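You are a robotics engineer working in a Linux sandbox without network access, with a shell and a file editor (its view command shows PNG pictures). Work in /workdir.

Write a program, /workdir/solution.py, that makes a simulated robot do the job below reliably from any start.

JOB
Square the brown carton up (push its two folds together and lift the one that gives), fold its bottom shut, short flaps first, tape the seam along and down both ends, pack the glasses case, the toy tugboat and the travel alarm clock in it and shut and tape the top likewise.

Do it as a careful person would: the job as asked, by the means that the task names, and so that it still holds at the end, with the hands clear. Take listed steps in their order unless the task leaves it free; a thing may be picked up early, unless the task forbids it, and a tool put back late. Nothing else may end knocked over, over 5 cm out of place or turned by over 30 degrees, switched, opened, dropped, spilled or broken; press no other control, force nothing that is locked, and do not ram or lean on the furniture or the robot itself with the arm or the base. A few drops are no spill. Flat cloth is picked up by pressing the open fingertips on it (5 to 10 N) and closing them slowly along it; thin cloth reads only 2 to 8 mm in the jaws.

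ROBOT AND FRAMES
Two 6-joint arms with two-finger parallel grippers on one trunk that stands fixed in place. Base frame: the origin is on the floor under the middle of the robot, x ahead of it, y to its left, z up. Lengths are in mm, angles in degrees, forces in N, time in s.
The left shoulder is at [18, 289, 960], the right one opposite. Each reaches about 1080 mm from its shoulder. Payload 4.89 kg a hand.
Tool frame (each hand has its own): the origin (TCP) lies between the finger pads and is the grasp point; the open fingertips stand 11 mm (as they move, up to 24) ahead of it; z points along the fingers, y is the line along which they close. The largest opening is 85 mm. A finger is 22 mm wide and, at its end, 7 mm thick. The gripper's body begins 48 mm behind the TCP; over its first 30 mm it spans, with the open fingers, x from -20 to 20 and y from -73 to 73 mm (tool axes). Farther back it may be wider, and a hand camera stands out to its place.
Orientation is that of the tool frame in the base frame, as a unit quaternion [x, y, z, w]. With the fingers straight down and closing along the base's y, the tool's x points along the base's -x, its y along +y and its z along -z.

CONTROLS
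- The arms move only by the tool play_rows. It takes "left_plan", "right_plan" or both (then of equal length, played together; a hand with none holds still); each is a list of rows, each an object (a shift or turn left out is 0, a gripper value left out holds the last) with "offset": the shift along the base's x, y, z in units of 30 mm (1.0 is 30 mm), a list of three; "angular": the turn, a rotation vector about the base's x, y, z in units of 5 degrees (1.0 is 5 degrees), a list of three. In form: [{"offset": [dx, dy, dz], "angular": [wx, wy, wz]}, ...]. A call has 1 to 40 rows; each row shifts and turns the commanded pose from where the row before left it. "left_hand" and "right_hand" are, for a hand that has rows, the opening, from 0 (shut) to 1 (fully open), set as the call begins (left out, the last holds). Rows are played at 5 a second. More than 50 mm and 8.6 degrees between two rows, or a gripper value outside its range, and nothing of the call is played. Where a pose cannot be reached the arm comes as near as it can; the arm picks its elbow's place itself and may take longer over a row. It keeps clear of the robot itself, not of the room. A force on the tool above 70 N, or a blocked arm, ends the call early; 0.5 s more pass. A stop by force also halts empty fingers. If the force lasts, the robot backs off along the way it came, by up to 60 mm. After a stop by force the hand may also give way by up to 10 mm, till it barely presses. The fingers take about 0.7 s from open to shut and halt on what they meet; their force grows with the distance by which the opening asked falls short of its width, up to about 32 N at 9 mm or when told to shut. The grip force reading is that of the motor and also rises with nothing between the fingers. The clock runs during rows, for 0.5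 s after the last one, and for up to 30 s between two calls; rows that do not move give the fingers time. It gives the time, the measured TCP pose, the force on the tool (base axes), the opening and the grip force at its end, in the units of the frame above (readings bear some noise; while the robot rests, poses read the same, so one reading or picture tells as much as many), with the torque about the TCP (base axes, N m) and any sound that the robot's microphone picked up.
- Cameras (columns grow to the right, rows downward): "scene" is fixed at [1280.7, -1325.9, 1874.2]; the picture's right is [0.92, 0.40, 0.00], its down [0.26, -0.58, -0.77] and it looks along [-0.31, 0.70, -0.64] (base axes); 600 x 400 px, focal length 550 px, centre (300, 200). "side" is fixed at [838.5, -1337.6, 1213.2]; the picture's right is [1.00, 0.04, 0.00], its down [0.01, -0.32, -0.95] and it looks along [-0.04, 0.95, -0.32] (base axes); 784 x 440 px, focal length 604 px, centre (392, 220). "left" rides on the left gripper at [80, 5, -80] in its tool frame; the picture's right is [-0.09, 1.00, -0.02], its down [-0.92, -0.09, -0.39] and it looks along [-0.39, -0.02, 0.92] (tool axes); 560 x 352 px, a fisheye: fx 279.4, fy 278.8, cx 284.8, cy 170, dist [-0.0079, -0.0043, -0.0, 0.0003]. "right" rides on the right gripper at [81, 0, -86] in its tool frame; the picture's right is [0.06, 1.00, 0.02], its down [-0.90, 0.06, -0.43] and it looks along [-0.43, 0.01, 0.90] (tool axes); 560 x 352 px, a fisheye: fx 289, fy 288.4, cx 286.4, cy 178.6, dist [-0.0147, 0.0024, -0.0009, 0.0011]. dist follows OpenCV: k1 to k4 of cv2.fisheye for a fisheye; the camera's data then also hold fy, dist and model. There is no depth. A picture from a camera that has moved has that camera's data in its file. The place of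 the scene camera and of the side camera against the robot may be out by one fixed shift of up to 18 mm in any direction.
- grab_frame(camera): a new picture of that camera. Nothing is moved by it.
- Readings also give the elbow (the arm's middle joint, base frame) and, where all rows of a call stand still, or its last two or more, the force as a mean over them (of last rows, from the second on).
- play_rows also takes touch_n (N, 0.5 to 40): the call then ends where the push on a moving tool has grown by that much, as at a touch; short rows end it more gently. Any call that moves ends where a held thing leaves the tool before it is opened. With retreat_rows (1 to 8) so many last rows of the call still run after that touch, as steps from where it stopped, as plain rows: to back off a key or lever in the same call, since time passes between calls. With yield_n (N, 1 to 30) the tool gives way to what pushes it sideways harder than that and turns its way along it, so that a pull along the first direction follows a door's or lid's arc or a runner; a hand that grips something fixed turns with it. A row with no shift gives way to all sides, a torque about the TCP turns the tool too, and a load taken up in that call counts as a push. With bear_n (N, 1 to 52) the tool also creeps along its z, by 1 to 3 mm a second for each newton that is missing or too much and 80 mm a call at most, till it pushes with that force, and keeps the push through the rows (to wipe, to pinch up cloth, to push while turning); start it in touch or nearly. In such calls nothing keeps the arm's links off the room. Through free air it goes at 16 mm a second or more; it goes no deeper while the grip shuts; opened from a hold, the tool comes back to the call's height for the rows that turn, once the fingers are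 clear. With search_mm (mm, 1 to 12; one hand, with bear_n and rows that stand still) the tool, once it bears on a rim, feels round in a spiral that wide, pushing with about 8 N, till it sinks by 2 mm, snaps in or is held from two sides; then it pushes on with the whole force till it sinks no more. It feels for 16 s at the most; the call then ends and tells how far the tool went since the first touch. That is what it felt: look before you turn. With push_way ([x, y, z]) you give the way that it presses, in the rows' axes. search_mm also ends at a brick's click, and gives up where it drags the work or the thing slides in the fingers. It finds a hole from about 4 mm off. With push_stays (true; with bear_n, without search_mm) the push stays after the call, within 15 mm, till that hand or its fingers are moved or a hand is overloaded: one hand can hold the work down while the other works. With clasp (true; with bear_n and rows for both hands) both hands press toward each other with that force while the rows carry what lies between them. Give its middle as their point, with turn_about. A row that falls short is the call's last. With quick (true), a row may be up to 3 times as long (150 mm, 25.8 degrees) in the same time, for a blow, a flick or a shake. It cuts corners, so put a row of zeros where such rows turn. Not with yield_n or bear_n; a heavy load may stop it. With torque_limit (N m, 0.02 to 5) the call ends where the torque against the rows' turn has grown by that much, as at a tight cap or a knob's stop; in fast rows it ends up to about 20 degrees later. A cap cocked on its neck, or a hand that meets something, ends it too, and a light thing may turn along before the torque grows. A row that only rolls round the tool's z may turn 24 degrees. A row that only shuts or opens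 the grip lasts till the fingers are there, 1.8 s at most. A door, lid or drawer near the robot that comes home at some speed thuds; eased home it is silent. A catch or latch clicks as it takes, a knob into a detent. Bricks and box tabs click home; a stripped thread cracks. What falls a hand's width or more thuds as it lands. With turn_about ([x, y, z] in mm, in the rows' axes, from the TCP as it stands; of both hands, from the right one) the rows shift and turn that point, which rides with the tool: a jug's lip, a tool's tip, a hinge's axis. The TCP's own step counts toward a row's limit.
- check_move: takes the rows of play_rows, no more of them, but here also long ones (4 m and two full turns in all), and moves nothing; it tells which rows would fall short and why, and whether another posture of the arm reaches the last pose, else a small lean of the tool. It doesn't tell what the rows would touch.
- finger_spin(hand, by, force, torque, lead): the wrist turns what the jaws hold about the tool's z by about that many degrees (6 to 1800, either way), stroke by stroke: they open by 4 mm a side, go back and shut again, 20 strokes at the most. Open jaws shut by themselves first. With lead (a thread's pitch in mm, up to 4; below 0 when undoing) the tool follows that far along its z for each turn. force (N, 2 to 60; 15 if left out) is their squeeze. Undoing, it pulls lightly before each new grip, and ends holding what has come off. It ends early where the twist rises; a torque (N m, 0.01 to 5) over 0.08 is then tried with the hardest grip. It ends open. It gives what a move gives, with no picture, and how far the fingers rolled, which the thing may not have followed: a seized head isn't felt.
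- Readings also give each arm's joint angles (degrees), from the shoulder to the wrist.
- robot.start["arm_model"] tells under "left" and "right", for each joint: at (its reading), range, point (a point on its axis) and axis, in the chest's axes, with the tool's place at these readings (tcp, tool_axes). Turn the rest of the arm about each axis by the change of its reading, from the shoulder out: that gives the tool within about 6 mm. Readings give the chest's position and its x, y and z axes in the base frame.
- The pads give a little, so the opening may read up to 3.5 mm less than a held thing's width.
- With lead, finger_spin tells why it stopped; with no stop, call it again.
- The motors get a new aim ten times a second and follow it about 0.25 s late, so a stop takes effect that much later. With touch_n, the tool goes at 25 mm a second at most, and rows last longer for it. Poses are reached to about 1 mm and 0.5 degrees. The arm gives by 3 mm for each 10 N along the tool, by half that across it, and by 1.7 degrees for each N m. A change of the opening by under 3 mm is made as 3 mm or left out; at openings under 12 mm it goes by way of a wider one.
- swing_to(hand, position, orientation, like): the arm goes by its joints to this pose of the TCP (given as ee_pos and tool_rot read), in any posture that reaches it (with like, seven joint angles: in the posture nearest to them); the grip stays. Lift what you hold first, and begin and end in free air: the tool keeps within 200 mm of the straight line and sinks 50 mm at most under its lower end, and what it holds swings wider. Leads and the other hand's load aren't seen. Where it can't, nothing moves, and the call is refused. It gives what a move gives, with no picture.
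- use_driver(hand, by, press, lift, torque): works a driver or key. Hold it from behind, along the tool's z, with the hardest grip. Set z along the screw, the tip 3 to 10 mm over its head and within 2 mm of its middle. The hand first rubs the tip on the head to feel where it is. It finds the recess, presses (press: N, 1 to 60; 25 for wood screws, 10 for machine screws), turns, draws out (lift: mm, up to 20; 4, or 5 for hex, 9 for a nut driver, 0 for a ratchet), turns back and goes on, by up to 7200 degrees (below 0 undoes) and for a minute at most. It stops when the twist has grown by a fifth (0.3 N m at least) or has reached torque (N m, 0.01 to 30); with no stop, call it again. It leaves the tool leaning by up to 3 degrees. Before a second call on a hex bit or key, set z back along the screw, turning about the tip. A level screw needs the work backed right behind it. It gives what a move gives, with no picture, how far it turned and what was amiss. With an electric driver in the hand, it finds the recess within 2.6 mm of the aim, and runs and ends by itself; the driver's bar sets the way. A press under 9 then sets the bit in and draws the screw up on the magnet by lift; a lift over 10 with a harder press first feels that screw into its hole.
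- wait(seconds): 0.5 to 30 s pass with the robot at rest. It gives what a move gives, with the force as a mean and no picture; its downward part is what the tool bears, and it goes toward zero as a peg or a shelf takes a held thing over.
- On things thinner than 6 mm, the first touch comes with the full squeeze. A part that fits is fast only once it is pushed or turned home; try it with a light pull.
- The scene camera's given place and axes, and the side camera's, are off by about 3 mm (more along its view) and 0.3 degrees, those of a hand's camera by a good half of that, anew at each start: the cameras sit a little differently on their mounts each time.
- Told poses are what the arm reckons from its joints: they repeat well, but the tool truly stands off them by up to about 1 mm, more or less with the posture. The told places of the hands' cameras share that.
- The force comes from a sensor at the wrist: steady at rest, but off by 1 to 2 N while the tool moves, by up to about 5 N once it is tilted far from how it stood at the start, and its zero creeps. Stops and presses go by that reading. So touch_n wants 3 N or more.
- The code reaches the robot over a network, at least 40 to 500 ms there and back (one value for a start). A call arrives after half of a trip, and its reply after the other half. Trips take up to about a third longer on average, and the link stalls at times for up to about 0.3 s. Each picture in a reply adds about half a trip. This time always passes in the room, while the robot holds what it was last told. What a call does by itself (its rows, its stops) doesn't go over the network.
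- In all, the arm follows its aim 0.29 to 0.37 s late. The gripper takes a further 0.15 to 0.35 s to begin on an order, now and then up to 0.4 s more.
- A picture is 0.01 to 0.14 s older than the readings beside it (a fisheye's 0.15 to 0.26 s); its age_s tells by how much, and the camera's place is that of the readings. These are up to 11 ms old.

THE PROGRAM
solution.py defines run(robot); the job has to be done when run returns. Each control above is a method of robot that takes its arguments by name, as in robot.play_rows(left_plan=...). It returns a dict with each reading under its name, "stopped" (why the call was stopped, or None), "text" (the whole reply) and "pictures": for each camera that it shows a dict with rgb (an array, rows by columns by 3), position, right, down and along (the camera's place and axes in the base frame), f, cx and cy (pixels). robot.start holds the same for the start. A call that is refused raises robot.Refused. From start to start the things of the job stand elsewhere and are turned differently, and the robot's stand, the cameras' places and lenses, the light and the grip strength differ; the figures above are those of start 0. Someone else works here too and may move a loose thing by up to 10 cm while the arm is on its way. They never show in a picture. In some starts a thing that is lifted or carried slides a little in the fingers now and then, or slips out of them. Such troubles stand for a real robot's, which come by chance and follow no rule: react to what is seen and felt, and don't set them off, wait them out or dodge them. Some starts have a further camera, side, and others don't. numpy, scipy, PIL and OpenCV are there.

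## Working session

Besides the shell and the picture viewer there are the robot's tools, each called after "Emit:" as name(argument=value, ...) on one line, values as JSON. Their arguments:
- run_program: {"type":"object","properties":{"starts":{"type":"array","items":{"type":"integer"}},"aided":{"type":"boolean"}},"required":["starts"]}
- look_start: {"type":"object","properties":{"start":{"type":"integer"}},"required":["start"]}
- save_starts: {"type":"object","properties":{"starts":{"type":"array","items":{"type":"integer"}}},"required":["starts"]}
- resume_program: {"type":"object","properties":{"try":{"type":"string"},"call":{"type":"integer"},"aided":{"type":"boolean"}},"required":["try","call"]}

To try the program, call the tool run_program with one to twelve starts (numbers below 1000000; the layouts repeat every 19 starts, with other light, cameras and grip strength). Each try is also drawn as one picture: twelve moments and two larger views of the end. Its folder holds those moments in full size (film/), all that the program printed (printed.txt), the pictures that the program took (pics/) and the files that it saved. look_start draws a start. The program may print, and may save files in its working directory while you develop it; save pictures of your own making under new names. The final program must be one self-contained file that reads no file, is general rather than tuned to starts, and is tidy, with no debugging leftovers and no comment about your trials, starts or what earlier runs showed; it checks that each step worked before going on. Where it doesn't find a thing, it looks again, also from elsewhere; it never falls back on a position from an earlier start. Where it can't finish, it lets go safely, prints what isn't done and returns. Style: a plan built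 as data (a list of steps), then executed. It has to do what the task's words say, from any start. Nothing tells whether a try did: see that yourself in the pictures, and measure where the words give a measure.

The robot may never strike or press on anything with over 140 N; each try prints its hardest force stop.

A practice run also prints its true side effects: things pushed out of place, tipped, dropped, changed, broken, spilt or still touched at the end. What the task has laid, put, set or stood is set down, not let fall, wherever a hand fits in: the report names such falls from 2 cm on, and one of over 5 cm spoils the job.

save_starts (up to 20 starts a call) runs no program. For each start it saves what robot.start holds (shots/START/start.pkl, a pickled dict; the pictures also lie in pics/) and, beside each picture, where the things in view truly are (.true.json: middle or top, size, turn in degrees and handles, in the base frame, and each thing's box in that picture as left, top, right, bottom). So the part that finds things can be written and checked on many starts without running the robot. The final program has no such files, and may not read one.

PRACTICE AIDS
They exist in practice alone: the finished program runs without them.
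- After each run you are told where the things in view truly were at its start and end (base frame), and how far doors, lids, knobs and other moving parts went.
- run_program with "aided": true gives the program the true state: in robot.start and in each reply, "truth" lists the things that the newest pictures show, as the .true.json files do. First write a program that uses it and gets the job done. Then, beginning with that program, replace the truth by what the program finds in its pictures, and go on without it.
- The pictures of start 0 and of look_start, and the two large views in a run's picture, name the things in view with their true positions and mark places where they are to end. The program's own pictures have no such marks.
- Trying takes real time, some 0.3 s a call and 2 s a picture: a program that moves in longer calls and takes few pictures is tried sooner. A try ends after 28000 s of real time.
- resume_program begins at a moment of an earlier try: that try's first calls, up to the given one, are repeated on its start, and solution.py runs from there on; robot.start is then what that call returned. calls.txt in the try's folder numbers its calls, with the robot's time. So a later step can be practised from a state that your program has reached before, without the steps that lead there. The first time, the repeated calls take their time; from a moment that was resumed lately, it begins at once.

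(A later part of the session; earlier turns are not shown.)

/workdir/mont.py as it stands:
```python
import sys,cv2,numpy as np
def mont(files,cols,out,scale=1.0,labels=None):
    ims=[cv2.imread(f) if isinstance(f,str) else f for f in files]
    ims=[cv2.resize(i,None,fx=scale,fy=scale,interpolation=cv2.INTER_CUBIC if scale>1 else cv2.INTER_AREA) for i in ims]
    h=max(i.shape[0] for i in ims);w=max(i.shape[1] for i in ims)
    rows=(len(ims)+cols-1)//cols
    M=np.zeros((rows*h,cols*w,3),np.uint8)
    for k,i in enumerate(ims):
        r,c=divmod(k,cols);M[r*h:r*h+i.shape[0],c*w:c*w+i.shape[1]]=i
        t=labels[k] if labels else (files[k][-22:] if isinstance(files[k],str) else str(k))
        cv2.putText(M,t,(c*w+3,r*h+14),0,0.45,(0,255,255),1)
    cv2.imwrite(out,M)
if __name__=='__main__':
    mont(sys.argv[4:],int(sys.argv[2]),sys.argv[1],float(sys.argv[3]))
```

Emit:
run_program(starts=[260,261,262,263,264,265,266,267,268,269,270,271])

```text
start 260: the program ran to its end; ended at 1568 s after 504 calls; force stops 0; side effects: none; picture: runs/074_start260/film.png
truly, at the start (base frame, mm): brown carton middle [509.0, -57.0, 713.0], turned -140.0 degrees; glasses case middle [855.0, 132.0, 728.0], turned -32.0 degrees; brown carton inside top [482.0, -25.0, 790.0], turned -140.0 degrees; toy tugboat middle [699.0, 25.0, 734.0], turned 158.0 degrees; travel alarm clock middle [763.0, -65.0, 739.0], turned -102.0 degrees; leaflet middle [800.0, -356.0, 844.0], turned -137.0 degrees; brown carton front top flap middle [565.0, -123.0, 713.0], turned to 0.0 degrees (shut 90.0, open 0.0); brown carton left top flap middle [589.0, -98.0, 720.0], turned to 0.0 degrees (shut 90.0, open 0.0); brown carton back top flap middle [450.0, -220.0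, 722.0], turned to 0.0 degrees (shut 90.0, open 0.0); brown carton left bottom flap middle [483.0, 28.0, 720.0], turned to 0.0 degrees (shut 90.0, open 0.0); brown carton left wall middle [536.0, -35.0, 720.0], turned to 2.0 degrees (shut 90.0, open 0.0); brown carton back wall middle [395.0, -154.0, 722.0], turned to 178.0 degrees (shut 90.0, open 0.0); brown carton front bottom flap middle [453.0, 9.0, 713.0], turned to 0.0 degrees (shut 90.0, open 0.0); red tape gun middle [367.0, -495.0, 741.0], turned -87.0 degrees
truly, at the end (base frame, mm): brown carton middle [632.0, 5.0, 762.0], turned -45.0 degrees; glasses case middle [529.0, -54.0, 735.0], turned 132.0 degrees; brown carton inside top [577.0, -49.0, 719.0], turned -45.0 degrees; toy tugboat middle [595.0, -15.0, 739.0], turned -42.0 degrees; travel alarm clock middle [635.0, -109.0, 746.0], turned -136.0 degrees
truly, parts that move: brown carton front top flap turns from 90 (shut) to 0 (open) degrees: 0 at the start, -0.1 to 90.3 on the way, 90.2 at the end; brown carton left top flap turns from 90 (shut) to 0 (open) degrees: 0 at the start, -0.1 to 123.3 on the way, 89.9 at the end; brown carton back top flap turns from 90 (shut) to 0 (open) degrees: 0 at the start, -0.1 to 90.3 on the way, 90.2 at the end; brown carton left bottom flap turns from 90 (shut) to 0 (open) degrees: 0 at the start, -0.1 to 122.7 on the way, 89.7 at the end; brown carton left wall turns from 90 (shut) to 0 (open) degrees: 2 at the start, 2 to 135 on the way, 89.9 at the end; brown carton back wall turns from 90 (shut) to 0 (open) degrees: 178 at the start, 45 to 178 on the way, 90.1 at the end; brown carton front bottom flap turns from 90 (shut) to 0 (open) degrees: 0 at the start, 0 to 90.3 on the way, 90 at the end;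 brown carton back bottom flap turns from 90 (shut) to 0 (open) degrees: 0 at the start, 0 to 90.3 on the way, 90 at the end
Could not tape the bottom: right hand out of reach, approached as far as the arm can: row 22 (row 22: the arm would meet the robot's body.
Could not tape the top: right hand out of reach, approached as far as the arm can: row 23 (row 23: the arm would meet the robot's body.
The carton is packed, shut and taped.

start 261: the program ran to its end; ended at 1411 s after 497 calls; force stops 0; side effects: none; picture: runs/074_start261/film.png
truly, at the start (base frame, mm): brown carton middle [808.0, -401.0, 720.0], turned -27.0 degrees; glasses case middle [745.0, -108.0, 734.0], turned 168.0 degrees; brown carton inside top [789.0, -439.0, 797.0], turned -27.0 degrees; toy tugboat middle [597.0, -177.0, 740.0], turned 80.0 degrees; travel alarm clock middle [499.0, -120.0, 745.0], turned 47.0 degrees; brown carton left bottom flap middle [739.0, -459.0, 727.0], turned to 0.0 degrees (shut 90.0, open 0.0); brown carton left top flap middle [813.0, -312.0, 727.0], turned to 0.0 degrees (shut 90.0, open 0.0); brown carton front bottom flap middle [769.0, -479.0, 720.0], turned to 0.0 degrees (shut 90.0, open 0.0); brown carton front top flap middle [846.0, -324.0, 720.0], turned to 0.0 degrees (shut 90.0, open 0.0); brown carton left wall middle [776.0, -386.0, 727.0], turned to 2.0 degrees (shut 90.0, open 0.0)
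truly, at the end (base frame, mm): brown carton middle [663.0, -97.0, 768.0], turned -45.0 degrees; glasses case middle [562.0, -164.0, 742.0], turned -47.0 degrees; brown carton inside top [609.0, -151.0, 726.0], turned -45.0 degrees; toy tugboat middle [625.0, -120.0, 746.0], turned 137.0 degrees; travel alarm clock middle [668.0, -210.0, 753.0], turned -135.0 degrees
truly, parts that move: brown carton left bottom flap turns from 90 (shut) to 0 (open) degrees: 0 at the start, -0.1 to 123.7 on the way, 89.7 at the end; brown carton left top flap turns from 90 (shut) to 0 (open) degrees: 0 at the start, -0.1 to 121.9 on the way, 90 at the end; brown carton front bottom flap turns from 90 (shut) to 0 (open) degrees: 0 at the start, 0 to 90.3 on the way, 90 at the end; brown carton front top flap turns from 90 (shut) to 0 (open) degrees: 0 at the start, 0 to 90.3 on the way, 90.3 at the end; brown carton left wall turns from 90 (shut) to 0 (open) degrees: 2 at the start, 2 to 135 on the way, 89.8 at the end; brown carton back top flap turns from 90 (shut) to 0 (open) degrees: 0 at the start, 0 to 90.3 on the way, 90.2 at the end; brown carton right top flap turns from 90 (shut) to 0 (open) degrees: -0 at the start, -0.1 to 125 on the way, 90 at the end; brown carton back wall turns from 90 (shut) to 0 (open) degrees: 178 at the start, 45 to 178 on the way, 90.2 at the end
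The carton is packed, shut and taped.

start 262: the program ran to its end; ended at 713 s after 215 calls; force stops 0; side effects: none; picture: runs/074_start262/film.png
truly, at the start (base frame, mm): brown carton middle [883.0, 82.0, 731.0], turned 119.0 degrees; glasses case middle [603.0, 251.0, 745.0], turned -145.0 degrees; brown carton inside top [919.0, 102.0, 808.0], turned 119.0 degrees; toy tugboat middle [703.0, -49.0, 751.0], turned 24.0 degrees; travel alarm clock middle [614.0, 59.0, 756.0], turned -160.0 degrees; brown carton right top flap middle [721.0, 205.0, 734.0], turned to -0.0 degrees (shut 90.0, open 0.0); brown carton back top flap middle [735.0, 172.0, 740.0], turned to 0.0 degrees (shut 90.0, open 0.0); leaflet middle [877.0, 473.0, 862.0], turned 1.0 degrees; brown carton back wall middle [811.0, 214.0, 740.0], turned to 178.0 degrees (shut 90.0, open 0.0); brown carton left top flap middle [827.0, 12.0, 738.0], turned to 0.0 degrees (shut 90.0, open 0.0); brown carton front top flap middle [807.0, 41.0, 731.0], turned to 0.0 degrees (shut 90.0, open 0.0)
truly, at the end (base frame, mm): brown carton middle [633.0, 143.0, 853.0], turned 145.0 degrees; glasses case middle [499.0, 466.0, 745.0], turned -120.0 degrees; brown carton inside top [590.0, 80.0, 895.0], turned 145.0 degrees; toy tugboat middle [589.0, 438.0, 751.0], turned 74.0 degrees; travel alarm clock middle [1014.0, 276.0, 756.0], turned 120.0 degrees; brown carton front bottom flap middle [619.0, 122.0, 930.0], turned to 41.9 degrees (shut 90.0, open 0.0); brown carton right bottom flap middle [529.0, 122.0, 900.0], turned to 86.5 degrees (shut 90.0, open 0.0); brown carton back bottom flap middle [560.0, 39.0, 929.0], turned to 43.1 degrees (shut 90.0, open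 0.0); brown carton left bottom flap middle [650.0, 39.0, 900.0], turned to 86.4 degrees (shut 90.0, open 0.0); brown carton back wall middle [545.0, 17.0, 853.0], turned to 90.3 degrees (shut 90.0, open 0.0)
truly, parts that move: brown carton right top flap turns from 90 (shut) to 0 (open) degrees: -0 at the start, -0.1 to -0 on the way, -0.1 at the end; brown carton back top flap turns from 90 (shut) to 0 (open) degrees: 0 at the start, 0 to 1.3 on the way, 1.2 at the end; brown carton back wall turns from 90 (shut) to 0 (open) degrees: 178 at the start, 45 to 178 on the way, 90.3 at the end; brown carton left top flap turns from 90 (shut) to 0 (open) degrees: 0 at the start, 0 to 0 on the way, -0 at the end; brown carton front top flap turns from 90 (shut) to 0 (open) degrees: 0 at the start, -0.1 to 0.5 on the way, 0.5 at the end; brown carton left wall turns from 90 (shut) to 0 (open) degrees: 2 at the start, 2 to 135 on the way, 89.7 at the end; brown carton back bottom flap turns from 90 (shut) to 0 (open) degrees: 0 at the start, 0 to 76.3 on the way, 43.1 at the end; brown carton front bottom flap turns from 90 (shut) to 0 (open) degrees: 0 at the start, 0 to 77.6 on the way, 41.9 at the end
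Could not tape the bottom: the tape gun lies out of reach.
Could not tape the bottom: the tape gun lies out of reach.
Could not tape the bottom: the tape gun lies out of reach.
Could not tape the bottom: the tape gun lies out of reach.
Could not tape the bottom: the tape gun lies out of reach.
Could not tape the bottom: the tape gun lies out of reach.
Could not tape the bottom: the tape gun lies out of reach.
Could not tape the bottom: the tape gun lies out of reach.
Not done: tape the bottom; lay the carton on its side; stand it on its bottom; pack the glasses case; pack the toy tugboat; pack the alarm clock; fold the short top flaps; fold the first long top flap; fold the second long top flap; tape the top.

start 263: the program ran to its end; ended at 1510 s after 509 calls; force stops 0; side effects: none; picture: runs/074_start263/film.png
truly, at the start (base frame, mm): brown carton middle [850.0, -231.0, 720.0], turned -50.0 degrees; glasses case middle [557.0, -55.0, 734.0], turned -6.0 degrees; brown carton inside top [818.0, -258.0, 797.0], turned -50.0 degrees; toy tugboat middle [716.0, 57.0, 740.0], turned 29.0 degrees; travel alarm clock middle [824.0, -58.0, 745.0], turned -33.0 degrees; brown carton left bottom flap middle [764.0, -257.0, 727.0], turned to 0.0 degrees (shut 90.0, open 0.0); brown carton front bottom flap middle [783.0, -286.0, 720.0], turned to 0.0 degrees (shut 90.0, open 0.0); brown carton left top flap middle [891.0, -152.0, 727.0], turned to 0.0 degrees (shut 90.0, open 0.0); brown carton left wall middle [828.0, -204.0, 727.0], turned to 2.0 degrees (shut 90.0, open 0.0)
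truly, at the end (base frame, mm): brown carton middle [680.0, -26.0, 768.0], turned -50.0 degrees; glasses case middle [574.0, -83.0, 742.0], turned -52.0 degrees; toy tugboat middle [641.0, -45.0, 746.0], turned 131.0 degrees; travel alarm clock middle [674.0, -139.0, 753.0], turned -139.0 degrees
truly, parts that move: brown carton left bottom flap turns from 90 (shut) to 0 (open) degrees: 0 at the start, -0.1 to 123 on the way, 89.7 at the end; brown carton front bottom flap turns from 90 (shut) to 0 (open) degrees: 0 at the start, 0 to 90.3 on the way, 90 at the end; brown carton left top flap turns from 90 (shut) to 0 (open) degrees: 0 at the start, -0.1 to 121.3 on the way, 89.9 at the end; brown carton left wall turns from 90 (shut) to 0 (open) degrees: 2 at the start, 2 to 134.8 on the way, 89.8 at the end; brown carton front top flap turns from 90 (shut) to 0 (open) degrees: 0 at the start, 0 to 90.3 on the way, 90.2 at the end; brown carton back top flap turns from 90 (shut) to 0 (open) degrees: 0 at the start, -0.2 to 90.3 on the way, 90.2 at the end; brown carton back wall turns from 90 (shut) to 0 (open) degrees: 178 at the start, 45.2 to 178 on the way, 90.2 at the end; brown carton right top flap turns from 90 (shut) to 0 (open) degrees: -0 at the start, -0.1 to 122.2 on the way, 89.9 at the end
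The carton is packed, shut and taped.

start 264: the program ran to its end; ended at 1576 s after 471 calls; force stops 0; side effects: none; picture: runs/074_start264/film.png
truly, at the start (base frame, mm): brown carton middle [760.0, -193.0, 720.0], turned -21.0 degrees; glasses case middle [803.0, 134.0, 734.0], turned 161.0 degrees; brown carton inside top [745.0, -233.0, 797.0], turned -21.0 degrees; toy tugboat middle [617.0, 19.0, 740.0], turned -103.0 degrees; travel alarm clock middle [561.0, -97.0, 745.0], turned 88.0 degrees; brown carton left bottom flap middle [697.0, -257.0, 726.0], turned to 0.0 degrees (shut 90.0, open 0.0); brown carton front bottom flap middle [728.0, -274.0, 720.0], turned to 0.0 degrees (shut 90.0, open 0.0); brown carton left top flap middle [757.0, -104.0, 726.0], turned to 0.0 degrees (shut 90.0, open 0.0); brown carton back bottom flap middle [868.0, -329.0, 729.0], turned to 0.0 degrees (shut 90.0, open 0.0); brown carton left wall middle [727.0, -181.0, 726.0], turned to 2.0 degrees (shut 90.0, open 0.0); brown carton front top flap middle [792.0, -113.0, 720.0], turned to 0.0 degrees (shut 90.0, open 0.0)
truly, at the end (base frame, mm): brown carton middle [662.0, 37.0, 768.0], turned -45.0 degrees; glasses case middle [562.0, -25.0, 741.0], turned 132.0 degrees; brown carton inside top [608.0, -17.0, 726.0], turned -45.0 degrees; toy tugboat middle [626.0, 17.0, 746.0], turned 136.0 degrees; travel alarm clock middle [666.0, -75.0, 752.0], turned 44.0 degrees
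truly, parts that move: brown carton left bottom flap turns from 90 (shut) to 0 (open) degrees: 0 at the start, -0.1 to 123.9 on the way, 89.7 at the end; brown carton front bottom flap turns from 90 (shut) to 0 (open) degrees: 0 at the start, 0 to 90.3 on the way, 90 at the end; brown carton left top flap turns from 90 (shut) to 0 (open) degrees: 0 at the start, -0.1 to 122.9 on the way, 89.9 at the end; brown carton back bottom flap turns from 90 (shut) to 0 (open) degrees: 0 at the start, 0 to 90.3 on the way, 90 at the end; brown carton left wall turns from 90 (shut) to 0 (open) degrees: 2 at the start, 2 to 135 on the way, 89.9 at the end; brown carton front top flap turns from 90 (shut) to 0 (open) degrees: 0 at the start, 0 to 90.3 on the way, 90.2 at the end; brown carton back top flap turns from 90 (shut) to 0 (open) degrees: 0 at the start, 0 to 90.3 on the way, 90.2 at the end; brown carton back wall turns from 90 (shut) to 0 (open) degrees: 178 at the start, 45 to 178 on the way, 90.1 at the end
The carton is packed, shut and taped.

start 265: the program ran to its end; ended at 1603 s after 516 calls; force stops 0; side effects: none; picture: runs/074_start265/film.png
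truly, at the start (base frame, mm): brown carton middle [791.0, -154.0, 723.0], turned 52.0 degrees; glasses case middle [620.0, -51.0, 737.0], turned 33.0 degrees; brown carton inside top [824.0, -180.0, 799.0], turned 52.0 degrees; toy tugboat middle [654.0, 72.0, 743.0], turned -126.0 degrees; travel alarm clock middle [557.0, -4.0, 748.0], turned 92.0 degrees; brown carton left bottom flap middle [834.0, -233.0, 729.0], turned to 0.0 degrees (shut 90.0, open 0.0); brown carton left wall middle [769.0, -182.0, 729.0], turned to 2.0 degrees (shut 90.0, open 0.0); brown carton front bottom flap middle [859.0, -207.0, 723.0], turned to 0.0 degrees (shut 90.0, open 0.0); brown carton left top flap middle [704.0, -131.0, 729.0], turned to 0.0 degrees (shut 90.0, open 0.0); brown carton front top flap middle [723.0, -101.0, 723.0], turned to 0.0 degrees (shut 90.0, open 0.0); brown carton back top flap middle [816.0, 17.0, 732.0], turned to 0.0 degrees (shut 90.0, open 0.0); brown carton right top flap middle [840.0, 42.0, 725.0], turned to -0.0 degrees (shut 90.0, open 0.0)
truly, at the end (base frame, mm): brown carton middle [536.0, -36.0, 771.0], turned 140.0 degrees; glasses case middle [540.0, 9.0, 744.0], turned 136.0 degrees; brown carton inside top [586.0, 22.0, 729.0], turned 140.0 degrees; toy tugboat middle [599.0, 58.0, 749.0], turned -38.0 degrees; travel alarm clock middle [650.0, -32.0, 755.0], turned 49.0 degrees
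truly, parts that move: brown carton left bottom flap turns from 90 (shut) to 0 (open) degrees: 0 at the start, -0.1 to 124.9 on the way, 89.7 at the end; brown carton left wall turns from 90 (shut) to 0 (open) degrees: 2 at the start, 2 to 135 on the way, 89.8 at the end; brown carton front bottom flap turns from 90 (shut) to 0 (open) degrees: 0 at the start, 0 to 90.3 on the way, 90 at the end; brown carton left top flap turns from 90 (shut) to 0 (open) degrees: 0 at the start, -0.1 to 124.1 on the way, 90 at the end; brown carton front top flap turns from 90 (shut) to 0 (open) degrees: 0 at the start, 0 to 90.3 on the way, 90.2 at the end; brown carton back top flap turns from 90 (shut) to 0 (open) degrees: 0 at the start, 0 to 90.3 on the way, 90.3 at the end; brown carton right top flap turns from 90 (shut) to 0 (open) degrees: -0 at the start, -0 to 121.5 on the way, 90 at the end; brown carton back wall turns from 90 (shut) to 0 (open) degrees: 178 at the start, 45 to 178 on the way, 90.2 at the end
The carton is packed, shut and taped.

start 266: the program ran to its end; ended at 1577 s after 491 calls; force stops 0; side effects: none; picture: runs/074_start266/film.png
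truly, at the start (base frame, mm): brown carton middle [750.0, -207.0, 719.0], turned -55.0 degrees; glasses case middle [637.0, 164.0, 733.0], turned 80.0 degrees; brown carton inside top [715.0, -231.0, 796.0], turned -55.0 degrees; toy tugboat middle [767.0, 121.0, 739.0], turned 20.0 degrees; travel alarm clock middle [500.0, -62.0, 744.0], turned -84.0 degrees; brown carton front bottom flap middle [679.0, -256.0, 719.0], turned to 0.0 degrees (shut 90.0, open 0.0); brown carton left bottom flap middle [662.0, -225.0, 725.0], turned to 0.0 degrees (shut 90.0, open 0.0); brown carton back bottom flap middle [764.0, -380.0, 728.0], turned to 0.0 degrees (shut 90.0, open 0.0); brown carton right bottom flap middle [788.0, -406.0, 722.0], turned to -0.0 degrees (shut 90.0, open 0.0); brown carton left wall middle [730.0, -178.0, 725.0], turned to 2.0 degrees (shut 90.0, open 0.0); brown carton back wall middle [835.0, -330.0, 728.0], turned to 178.0 degrees (shut 90.0, open 0.0); brown carton right wall middle [855.0, -359.0, 722.0], turned to 2.0 degrees (shut 90.0, open 0.0); brown carton left top flap middle [798.0, -131.0, 725.0], turned to 0.0 degrees (shut 90.0, open 0.0); brown carton front top flap middle [821.0, -158.0, 719.0], turned to 0.0 degrees (shut 90.0, open 0.0); brown carton back top flap middle [906.0, -281.0, 728.0], turned to 0.0 degrees (shut 90.0, open 0.0); brown carton right top flap middle [923.0, -312.0, 722.0], turned to -0.0 degrees (shut 90.0, open 0.0)
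truly, at the end (base frame, mm): brown carton middle [642.0, 22.0, 767.0], turned -45.0 degrees; glasses case middle [540.0, -40.0, 740.0], turned 133.0 degrees; brown carton inside top [588.0, -32.0, 725.0], turned -45.0 degrees; toy tugboat middle [605.0, 1.0, 745.0], turned 138.0 degrees; travel alarm clock middle [647.0, -90.0, 751.0], turned -134.0 degrees
truly, parts that move: brown carton front bottom flap turns from 90 (shut) to 0 (open) degrees: 0 at the start, 0 to 90.3 on the way, 90 at the end; brown carton left bottom flap turns from 90 (shut) to 0 (open) degrees: 0 at the start, -0.1 to 122.9 on the way, 89.7 at the end; brown carton back bottom flap turns from 90 (shut) to 0 (open) degrees: 0 at the start, 0 to 90.3 on the way, 90 at the end; brown carton right bottom flap turns from 90 (shut) to 0 (open) degrees: -0 at the start, -0 to 123.4 on the way, 89.7 at the end; brown carton left wall turns from 90 (shut) to 0 (open) degrees: 2 at the start, 2 to 135 on the way, 89.9 at the end; brown carton back wall turns from 90 (shut) to 0 (open) degrees: 178 at the start, 45 to 178 on the way, 90.1 at the end; brown carton right wall turns from 90 (shut) to 0 (open) degrees: 2 at the start, 2 to 135 on the way, 89.9 at the end; brown carton left top flap turns from 90 (shut) to 0 (open) degrees: 0 at the start, -0.1 to 123.2 on the way, 89.9 at the end
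Could not pack the toy tugboat: stopped in row 7 (left hand): the held thing left the tool.
Could not pack the toy tugboat: stopped in row 11 (left hand): the held thing left the tool.
The carton is packed, shut and taped.

start 267: the program ran to its end; ended at 1669 s after 554 calls; force stops 0; side effects: none; picture: runs/074_start267/film.png
truly, at the start (base frame, mm): brown carton middle [782.0, -193.0, 716.0], turned -75.0 degrees; glasses case middle [774.0, 12.0, 731.0], turned -25.0 degrees; brown carton inside top [741.0, -204.0, 793.0], turned -75.0 degrees; toy tugboat middle [642.0, -58.0, 737.0], turned -11.0 degrees; travel alarm clock middle [547.0, -172.0, 742.0], turned 148.0 degrees; brown carton back bottom flap middle [738.0, -360.0, 725.0], turned to 0.0 degrees (shut 90.0, open 0.0); brown carton right bottom flap middle [751.0, -393.0, 719.0], turned to -0.0 degrees (shut 90.0, open 0.0); brown carton back wall middle [821.0, -338.0, 725.0], turned to 178.0 degrees (shut 90.0, open 0.0); brown carton right wall middle [830.0, -372.0, 719.0], turned to 2.0 degrees (shut 90.0, open 0.0); brown carton front bottom flap middle [699.0, -216.0, 716.0], turned to 0.0 degrees (shut 90.0, open 0.0); brown carton left bottom flap middle [693.0, -181.0, 723.0], turned to 0.0 degrees (shut 90.0, open 0.0); brown carton left wall middle [773.0, -159.0, 723.0], turned to 2.0 degrees (shut 90.0, open 0.0); brown carton back top flap middle [904.0, -316.0, 725.0], turned to 0.0 degrees (shut 90.0, open 0.0); brown carton right top flap middle [910.0, -351.0, 719.0], turned to -0.0 degrees (shut 90.0, open 0.0); brown carton front top flap middle [865.0, -171.0, 716.0], turned to 0.0 degrees (shut 90.0, open 0.0); brown carton left top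 flap middle [853.0, -138.0, 723.0], turned to 0.0 degrees (shut 90.0, open 0.0)
truly, at the end (base frame, mm): brown carton middle [646.0, 30.0, 765.0], turned -45.0 degrees; glasses case middle [546.0, -33.0, 738.0], turned -48.0 degrees; brown carton inside top [592.0, -24.0, 722.0], turned -45.0 degrees; toy tugboat middle [609.0, 9.0, 742.0], turned 135.0 degrees; travel alarm clock middle [650.0, -85.0, 749.0], turned 45.0 degrees
truly, parts that move: brown carton back bottom flap turns from 90 (shut) to 0 (open) degrees: 0 at the start, 0 to 90.3 on the way, 90 at the end; brown carton right bottom flap turns from 90 (shut) to 0 (open) degrees: -0 at the start, -0.2 to 124.3 on the way, 89.7 at the end; brown carton back wall turns from 90 (shut) to 0 (open) degrees: 178 at the start, 45 to 178 on the way, 90.1 at the end; brown carton right wall turns from 90 (shut) to 0 (open) degrees: 2 at the start, 2 to 135 on the way, 89.9 at the end; brown carton front bottom flap turns from 90 (shut) to 0 (open) degrees: 0 at the start, 0 to 90.3 on the way, 90 at the end; brown carton left bottom flap turns from 90 (shut) to 0 (open) degrees: 0 at the start, -0.1 to 122.3 on the way, 89.7 at the end; brown carton left wall turns from 90 (shut) to 0 (open) degrees: 2 at the start, 2 to 135 on the way, 89.9 at the end; brown carton back top flap turns from 90 (shut) to 0 (open) degrees: 0 at the start, -0.1 to 90.3 on the way, 90.2 at the end
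Could not tape the bottom: stopped in row 15 (right hand): the held thing left the tool.
Could not tape the bottom: right hand out of reach, approached as far as the arm can: row 34 (row 34: the arm would meet the robot's body.
The carton is packed, shut and taped.

start 268: the program ran to its end; ended at 1691 s after 526 calls; force stops 0; side effects: none; picture: runs/074_start268/film.png
truly, at the start (base frame, mm): brown carton middle [727.0, -274.0, 718.0], turned -43.0 degrees; glasses case middle [604.0, 59.0, 732.0], turned -69.0 degrees; brown carton inside top [699.0, -305.0, 795.0], turned -43.0 degrees; toy tugboat middle [489.0, -136.0, 738.0], turned -24.0 degrees; travel alarm clock middle [775.0, -44.0, 743.0], turned -7.0 degrees; brown carton left bottom flap middle [645.0, -311.0, 725.0], turned to 0.0 degrees (shut 90.0, open 0.0); brown carton front bottom flap middle [669.0, -338.0, 718.0], turned to 0.0 degrees (shut 90.0, open 0.0); brown carton back bottom flap middle [779.0, -440.0, 727.0], turned to 0.0 degrees (shut 90.0, open 0.0); brown carton left wall middle [701.0, -251.0, 725.0], turned to 2.0 degrees (shut 90.0, open 0.0); brown carton right bottom flap middle [807.0, -461.0, 721.0], turned to -0.0 degrees (shut 90.0, open 0.0); brown carton back wall middle [837.0, -376.0, 727.0], turned to 178.0 degrees (shut 90.0, open 0.0); brown carton right wall middle [863.0, -400.0, 721.0], turned to 2.0 degrees (shut 90.0, open 0.0); brown carton left top flap middle [757.0, -190.0, 725.0], turned to 0.0 degrees (shut 90.0, open 0.0); brown carton front top flap middle [786.0, -211.0, 718.0], turned to 0.0 degrees (shut 90.0, open 0.0)
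truly, at the end (base frame, mm): brown carton middle [600.0, 4.0, 766.0], turned -35.0 degrees; glasses case middle [513.0, -76.0, 740.0], turned -37.0 degrees; brown carton inside top [556.0, -59.0, 724.0], turned -35.0 degrees; toy tugboat middle [563.0, -21.0, 744.0], turned 147.0 degrees; travel alarm clock middle [627.0, -108.0, 751.0], turned -125.0 degrees
truly, parts that move: brown carton left bottom flap turns from 90 (shut) to 0 (open) degrees: 0 at the start, -0.1 to 122.7 on the way, 89.7 at the end; brown carton front bottom flap turns from 90 (shut) to 0 (open) degrees: 0 at the start, -0.1 to 90.3 on the way, 90 at the end; brown carton back bottom flap turns from 90 (shut) to 0 (open) degrees: 0 at the start, 0 to 90.3 on the way, 90 at the end; brown carton left wall turns from 90 (shut) to 0 (open) degrees: 2 at the start, 2 to 135 on the way, 89.9 at the end; brown carton right bottom flap turns from 90 (shut) to 0 (open) degrees: -0 at the start, -0.1 to 123.2 on the way, 89.7 at the end; brown carton back wall turns from 90 (shut) to 0 (open) degrees: 178 at the start, 45 to 178 on the way, 90.1 at the end; brown carton right wall turns from 90 (shut) to 0 (open) degrees: 2 at the start, 2 to 135 on the way, 89.9 at the end; brown carton left top flap turns from 90 (shut) to 0 (open) degrees: 0 at the start, -0.1 to 122.9 on the way, 89.9 at the end
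Could not fold the second long bottom flap: the left hand has missed its flap.
Could not fold the second long bottom flap: the carton has moved.
The carton is packed, shut and taped.

start 269: the program ran to its end; ended at 1678 s after 535 calls; force stops 0; side effects: none; picture: runs/074_start269/film.png
truly, at the start (base frame, mm): brown carton middle [846.0, -347.0, 715.0], turned -61.0 degrees; glasses case middle [855.0, -114.0, 729.0], turned 55.0 degrees; brown carton inside top [809.0, -367.0, 791.0], turned -61.0 degrees; toy tugboat middle [682.0, -221.0, 735.0], turned 66.0 degrees; travel alarm clock middle [609.0, -111.0, 740.0], turned -102.0 degrees; brown carton left bottom flap middle [757.0, -355.0, 721.0], turned to 0.0 degrees (shut 90.0, open 0.0); brown carton front bottom flap middle [770.0, -388.0, 715.0], turned to 0.0 degrees (shut 90.0, open 0.0); brown carton back bottom flap middle [842.0, -520.0, 724.0], turned to 0.0 degrees (shut 90.0, open 0.0); brown carton right bottom flap middle [862.0, -549.0, 717.0], turned to -0.0 degrees (shut 90.0, open 0.0); brown carton left wall middle [829.0, -316.0, 721.0], turned to 2.0 degrees (shut 90.0, open 0.0); brown carton back wall middle [918.0, -478.0, 724.0], turned to 178.0 degrees (shut 90.0, open 0.0)
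truly, at the end (base frame, mm): brown carton middle [626.0, -64.0, 763.0], turned -35.0 degrees; glasses case middle [535.0, -144.0, 736.0], turned 143.0 degrees; brown carton inside top [582.0, -127.0, 721.0], turned -35.0 degrees; toy tugboat middle [587.0, -89.0, 741.0], turned 148.0 degrees; travel alarm clock middle [650.0, -176.0, 747.0], turned -127.0 degrees
truly, parts that move: brown carton left bottom flap turns from 90 (shut) to 0 (open) degrees: 0 at the start, 0 to 123.7 on the way, 89.7 at the end; brown carton front bottom flap turns from 90 (shut) to 0 (open) degrees: 0 at the start, 0 to 90.3 on the way, 90 at the end; brown carton back bottom flap turns from 90 (shut) to 0 (open) degrees: 0 at the start, 0 to 90.3 on the way, 90 at the end; brown carton right bottom flap turns from 90 (shut) to 0 (open) degrees: -0 at the start, -0 to 122.8 on the way, 89.7 at the end; brown carton left wall turns from 90 (shut) to 0 (open) degrees: 2 at the start, 2 to 135 on the way, 89.9 at the end; brown carton back wall turns from 90 (shut) to 0 (open) degrees: 178 at the start, 45 to 178 on the way, 90.1 at the end; brown carton left top flap turns from 90 (shut) to 0 (open) degrees: 0 at the start, 0 to 123.6 on the way, 89.9 at the end; brown carton front top flap turns from 90 (shut) to 0 (open) degrees: 0 at the start, 0 to 90.3 on the way, 90.3 at the end
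The carton is packed, shut and taped.

start 270: the program ran to its end; ended at 1490 s after 456 calls; force stops 0; side effects: none; picture: runs/074_start270/film.png
truly, at the start (base frame, mm): brown carton middle [577.0, -6.0, 718.0], turned -94.0 degrees; glasses case middle [895.0, 138.0, 732.0], turned -50.0 degrees; brown carton inside top [535.0, -3.0, 794.0], turned -94.0 degrees; toy tugboat middle [861.0, 45.0, 738.0], turned 64.0 degrees; travel alarm clock middle [800.0, 132.0, 743.0], turned -133.0 degrees; leaflet middle [807.0, -292.0, 848.0], turned -126.0 degrees; brown carton right top flap middle [646.0, -196.0, 720.0], turned to -0.0 degrees (shut 90.0, open 0.0); brown carton back top flap middle [652.0, -161.0, 727.0], turned to 0.0 degrees (shut 90.0, open 0.0); brown carton back wall middle [566.0, -155.0, 727.0], turned to 178.0 degrees (shut 90.0, open 0.0); brown carton back bottom flap middle [480.0, -149.0, 727.0], turned to 0.0 degrees (shut 90.0, open 0.0); red tape gun middle [358.0, -361.0, 745.0], turned -52.0 degrees; brown carton left wall middle [579.0, 29.0, 724.0], turned to 2.0 degrees (shut 90.0, open 0.0); brown carton left bottom flap middle [497.0, 35.0, 724.0], turned to 0.0 degrees (shut 90.0, open 0.0); brown carton left top flap middle [661.0, 23.0, 724.0], turned to 0.0 degrees (shut 90.0, open 0.0); brown carton front top flap middle [663.0, -12.0, 718.0], turned to 0.0 degrees (shut 90.0, open 0.0); brown carton front bottom flap middle [490.0, 0.0, 718.0], turned to 0.0 degrees (shut 90.0, open 0.0)
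truly, at the end (base frame, mm): brown carton middle [537.0, -97.0, 766.0], turned -60.0 degrees; glasses case middle [422.0, -130.0, 739.0], turned 117.0 degrees; brown carton inside top [470.0, -135.0, 724.0], turned -60.0 degrees; toy tugboat middle [495.0, -107.0, 744.0], turned 122.0 degrees; travel alarm clock middle [512.0, -205.0, 750.0], turned -150.0 degrees
truly, parts that move: brown carton right top flap turns from 90 (shut) to 0 (open) degrees: -0 at the start, -0 to 123.2 on the way, 89.9 at the end; brown carton back top flap turns from 90 (shut) to 0 (open) degrees: 0 at the start, -0.1 to 90.3 on the way, 90.2 at the end; brown carton back wall turns from 90 (shut) to 0 (open) degrees: 178 at the start, 45.1 to 178 on the way, 90.2 at the end; brown carton back bottom flap turns from 90 (shut) to 0 (open) degrees: 0 at the start, 0 to 90.3 on the way, 90 at the end; brown carton left wall turns from 90 (shut) to 0 (open) degrees: 2 at the start, 2 to 134.9 on the way, 89.8 at the end; brown carton left bottom flap turns from 90 (shut) to 0 (open) degrees: 0 at the start, 0 to 123.5 on the way, 89.7 at the end; brown carton left top flap turns from 90 (shut) to 0 (open) degrees: 0 at the start, 0 to 122.2 on the way, 89.9 at the end; brown carton front top flap turns from 90 (shut) to 0 (open) degrees: 0 at the start, 0 to 90.3 on the way, 90.2 at the end
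Could not pack the alarm clock: the alarm clock has moved.
The carton is packed, shut and taped.

start 271: the program ran to its end; ended at 1531 s after 515 calls; force stops 0; side effects: none; picture: runs/074_start271/film.png
truly, at the start (base frame, mm): brown carton middle [765.0, -326.0, 722.0], turned -45.0 degrees; glasses case middle [689.0, 45.0, 736.0], turned 155.0 degrees; brown carton inside top [735.0, -356.0, 799.0], turned -45.0 degrees; toy tugboat middle [511.0, -53.0, 742.0], turned 53.0 degrees; travel alarm clock middle [576.0, -163.0, 747.0], turned 131.0 degrees; brown carton left bottom flap middle [682.0, -360.0, 728.0], turned to 0.0 degrees (shut 90.0, open 0.0); brown carton front bottom flap middle [704.0, -388.0, 722.0], turned to 0.0 degrees (shut 90.0, open 0.0); brown carton left wall middle [740.0, -302.0, 728.0], turned to 2.0 degrees (shut 90.0, open 0.0); brown carton left top flap middle [798.0, -243.0, 728.0], turned to 0.0 degrees (shut 90.0, open 0.0); brown carton back bottom flap middle [811.0, -493.0, 731.0], turned to 0.0 degrees (shut 90.0, open 0.0); brown carton front top flap middle [826.0, -265.0, 722.0], turned to 0.0 degrees (shut 90.0, open 0.0); brown carton right bottom flap middle [839.0, -515.0, 724.0], turned to -0.0 degrees (shut 90.0, open 0.0); brown carton back wall middle [872.0, -432.0, 731.0], turned to 178.0 degrees (shut 90.0, open 0.0)
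truly, at the end (base frame, mm): brown carton middle [605.0, -9.0, 770.0], turned -35.0 degrees; glasses case middle [520.0, -92.0, 743.0], turned -37.0 degrees; brown carton inside top [561.0, -72.0, 728.0], turned -35.0 degrees; toy tugboat middle [571.0, -35.0, 748.0], turned 146.0 degrees; travel alarm clock middle [631.0, -122.0, 754.0], turned 55.0 degrees
truly, parts that move: brown carton left bottom flap turns from 90 (shut) to 0 (open) degrees: 0 at the start, 0 to 123.1 on the way, 89.7 at the end; brown carton front bottom flap turns from 90 (shut) to 0 (open) degrees: 0 at the start, -0.1 to 90.3 on the way, 90 at the end; brown carton left wall turns from 90 (shut) to 0 (open) degrees: 2 at the start, 2 to 135 on the way, 89.5 at the end; brown carton left top flap turns from 90 (shut) to 0 (open) degrees: 0 at the start, 0 to 120.5 on the way, 89.9 at the end; brown carton back bottom flap turns from 90 (shut) to 0 (open) degrees: 0 at the start, 0 to 90.3 on the way, 90 at the end; brown carton front top flap turns from 90 (shut) to 0 (open) degrees: 0 at the start, -0.1 to 90.2 on the way, 90.2 at the end; brown carton right bottom flap turns from 90 (shut) to 0 (open) degrees: -0 at the start, -0 to 122.6 on the way, 89.7 at the end; brown carton back wall turns from 90 (shut) to 0 (open) degrees: 178 at the start, 45 to 178 on the way, 90.5 at the end
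Could not put aside what is in the way: the toy tugboat has moved.
The carton is packed, shut and taped.
```

```bash
cd /workdir && cat dev/ends.py && python3 dev/ends.py 074
```

```text
import sys,glob
from PIL import Image, ImageDraw
fs=[f for a in sys.argv[1:] for f in sorted(glob.glob('/workdir/runs/%s*/film.png'%a))]
W,H=768,240; im=Image.new('RGB',(2*W,H*((len(fs)+1)//2)))
for i,f in enumerate(fs):
    p=Image.open(f).convert('RGB'); p=p.crop((0,600,1280,1000)).resize((W,H),Image.LANCZOS); ImageDraw.Draw(p).text((3,3),f.split('/')[-2],fill='yellow'); im.paste(p,(W*(i%2),H*(i//2)))
im.save('/tmp/a.png')
```

View /tmp/a.png

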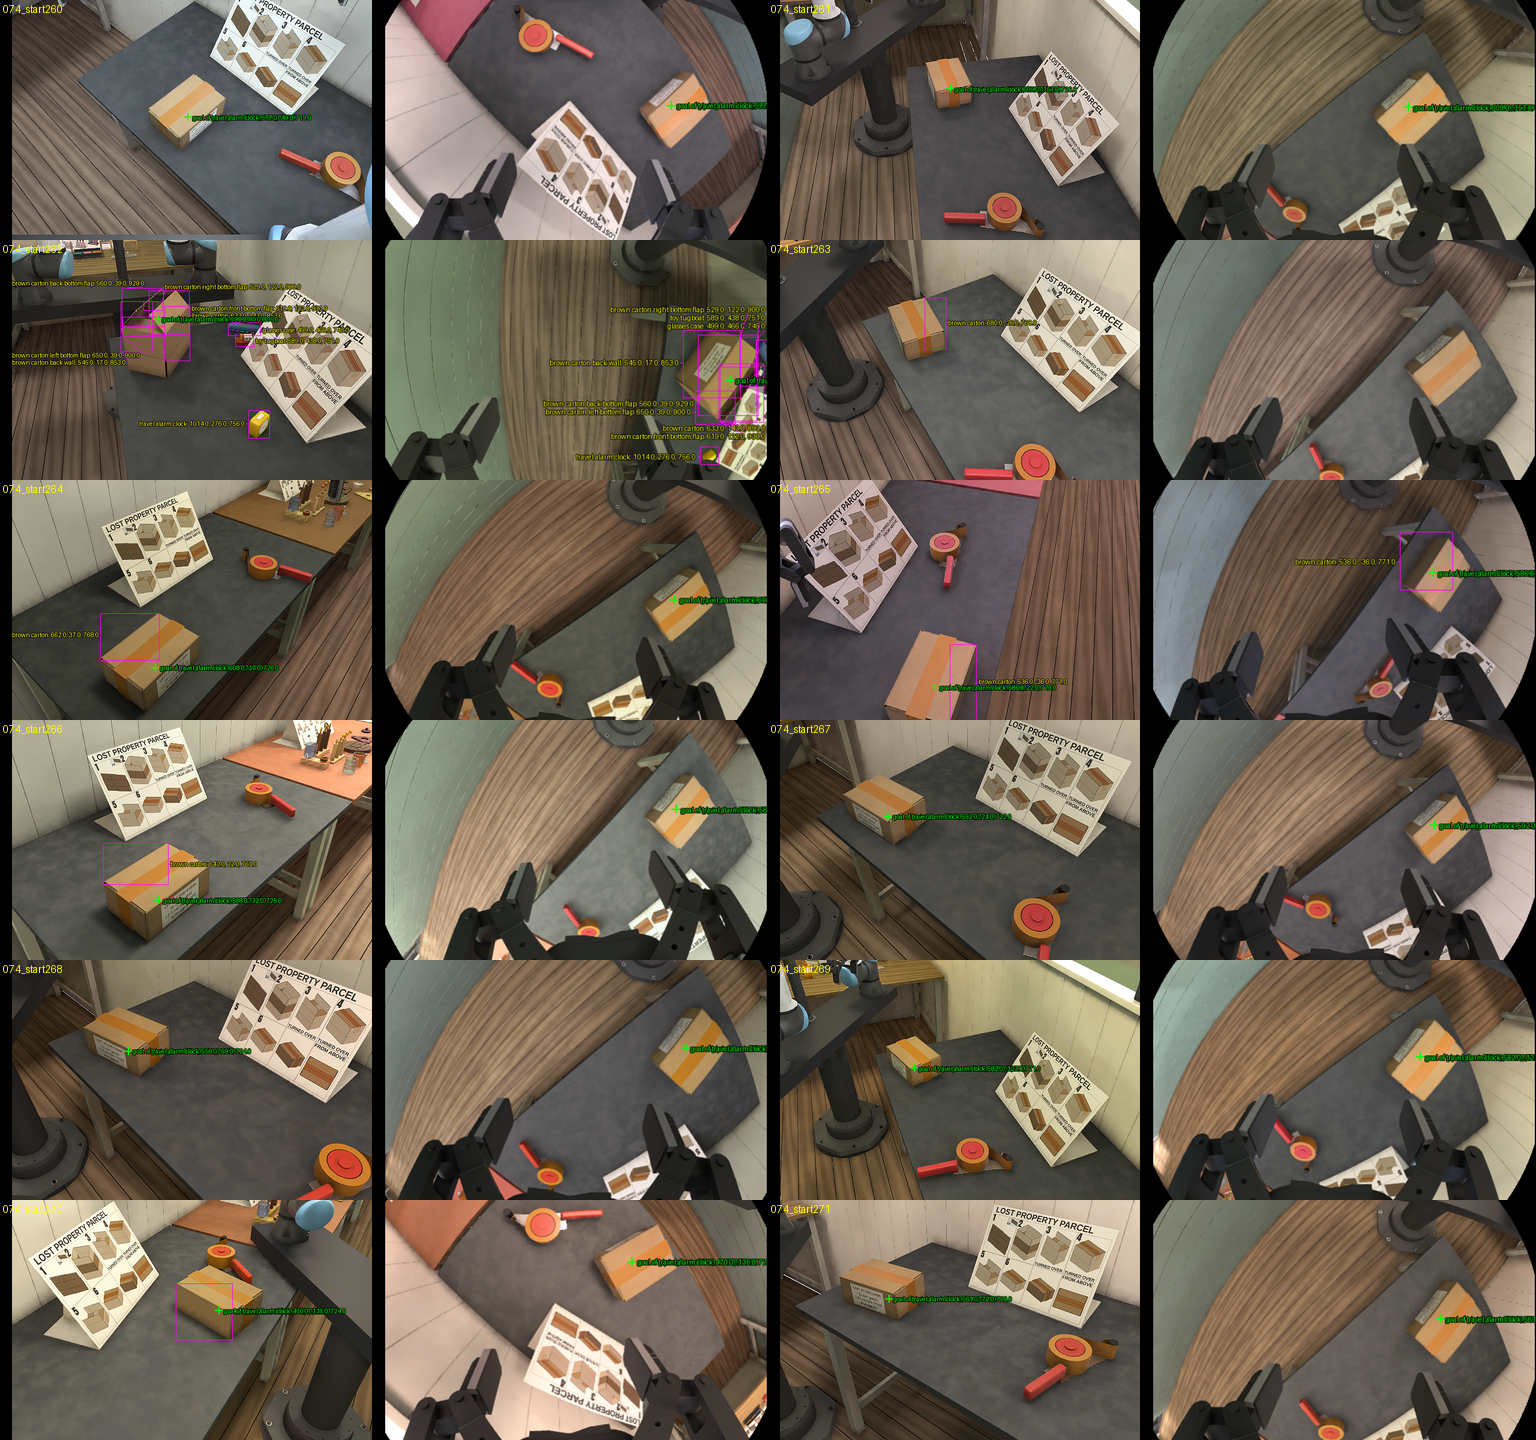

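```bash
cd /workdir && ls runs/074_start260 && head -5 runs/074_start260/calls.txt | cut -c1-300; grep -n -i "reach\|body" runs/074_start260/calls.txt runs/074_start267/calls.txt | cut -c1-400; grep -l "robot's body" runs/*/printed.txt
```

```text
calls.txt
film
film.png
pics
printed.txt
solution.py
1 1.2 s wait
2 2.8 s play_rows
3 5.5 s play_rows
4 5.9 s grab_frame
5 6.2 s grab_frame
runs/022_start4/printed.txt
runs/023_start4/printed.txt
runs/049_start13/printed.txt
runs/074_start260/printed.txt
runs/074_start267/printed.txt
```

```bash
cd /workdir && cat runs/074_start260/printed.txt; cat runs/074_start267/printed.txt; cat mk.sh; cat dev/r.py | head -80; cat res.py lg.sh pm.sh
```

```text
Could not tape the bottom: right hand out of reach, approached as far as the arm can: row 22 (row 22: the arm would meet the robot's body.
Could not tape the top: right hand out of reach, approached as far as the arm can: row 23 (row 23: the arm would meet the robot's body.
The carton is packed, shut and taped.
Could not tape the bottom: stopped in row 15 (right hand): the held thing left the tool.
Could not tape the bottom: right hand out of reach, approached as far as the arm can: row 34 (row 34: the arm would meet the robot's body.
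The carton is packed, shut and taped.
#!/bin/bash
# mk.sh dev/x.py ... : core + given files -> solution.py
cd /workdir; cat src/[a-z]_*.py dev/dbg.py "$@" > solution.py
def run(robot): dev_run(robot)
"""res.py RUN STEP [LAST]: builds solution.py that resumes RUN at plan step STEP; prints the call to resume from"""
import sys,glob,re,base64,os
run=sorted(glob.glob('/workdir/runs/%s*'%sys.argv[1]))[0]; i=int(sys.argv[2]); last=int((sys.argv[3:] or [99])[0])
t=float(re.findall(r'^%d .* t([\d.]+)$'%i,open(run+('/log.txt' if os.path.exists(run+'/log.txt') else '/printed.txt')).read(),re.M)[0])
call=max(int(l.split()[0]) for l in open(run+'/calls.txt') if float(l.split()[1])<=t+0.06)
open('/workdir/dev/r2.py','w').write("def run(robot): dev_run(robot,%d,%d,%r)\n"%(i,last,base64.b64encode(open(run+'/state%02d.pkl'%i,'rb').read())))
os.system('/workdir/mk.sh %s dev/r2.py'%os.environ.get('X','')); print(os.path.basename(run),call)
#!/bin/bash
# lg.sh RUN_startN FIRST [LAST]: log of plan steps
sed -n "/^$2 /,/^$(( ${3:-$2} + 1 )) /p" /workdir/runs/$1/log.txt | sed 's/array(//; s/\.,/,/g; s/, */,/g; s/\[ */[/g; s/\.\])/]/; s/^ */ /; s/ off o/ o/g; s/np.float64//g; s/; the commanded pose.*//' | cut -c1-${W:-150}
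#!/bin/bash
# pm.sh RUN cols scale num... -> /tmp/a.png
cd /workdir; R=$1; C=$2; S=$3; shift 3; python3 mont.py /tmp/a.png $C $S $(for n in "$@"; do ls runs/$R/pics/$(printf %03d $n)_*.png; done)
```

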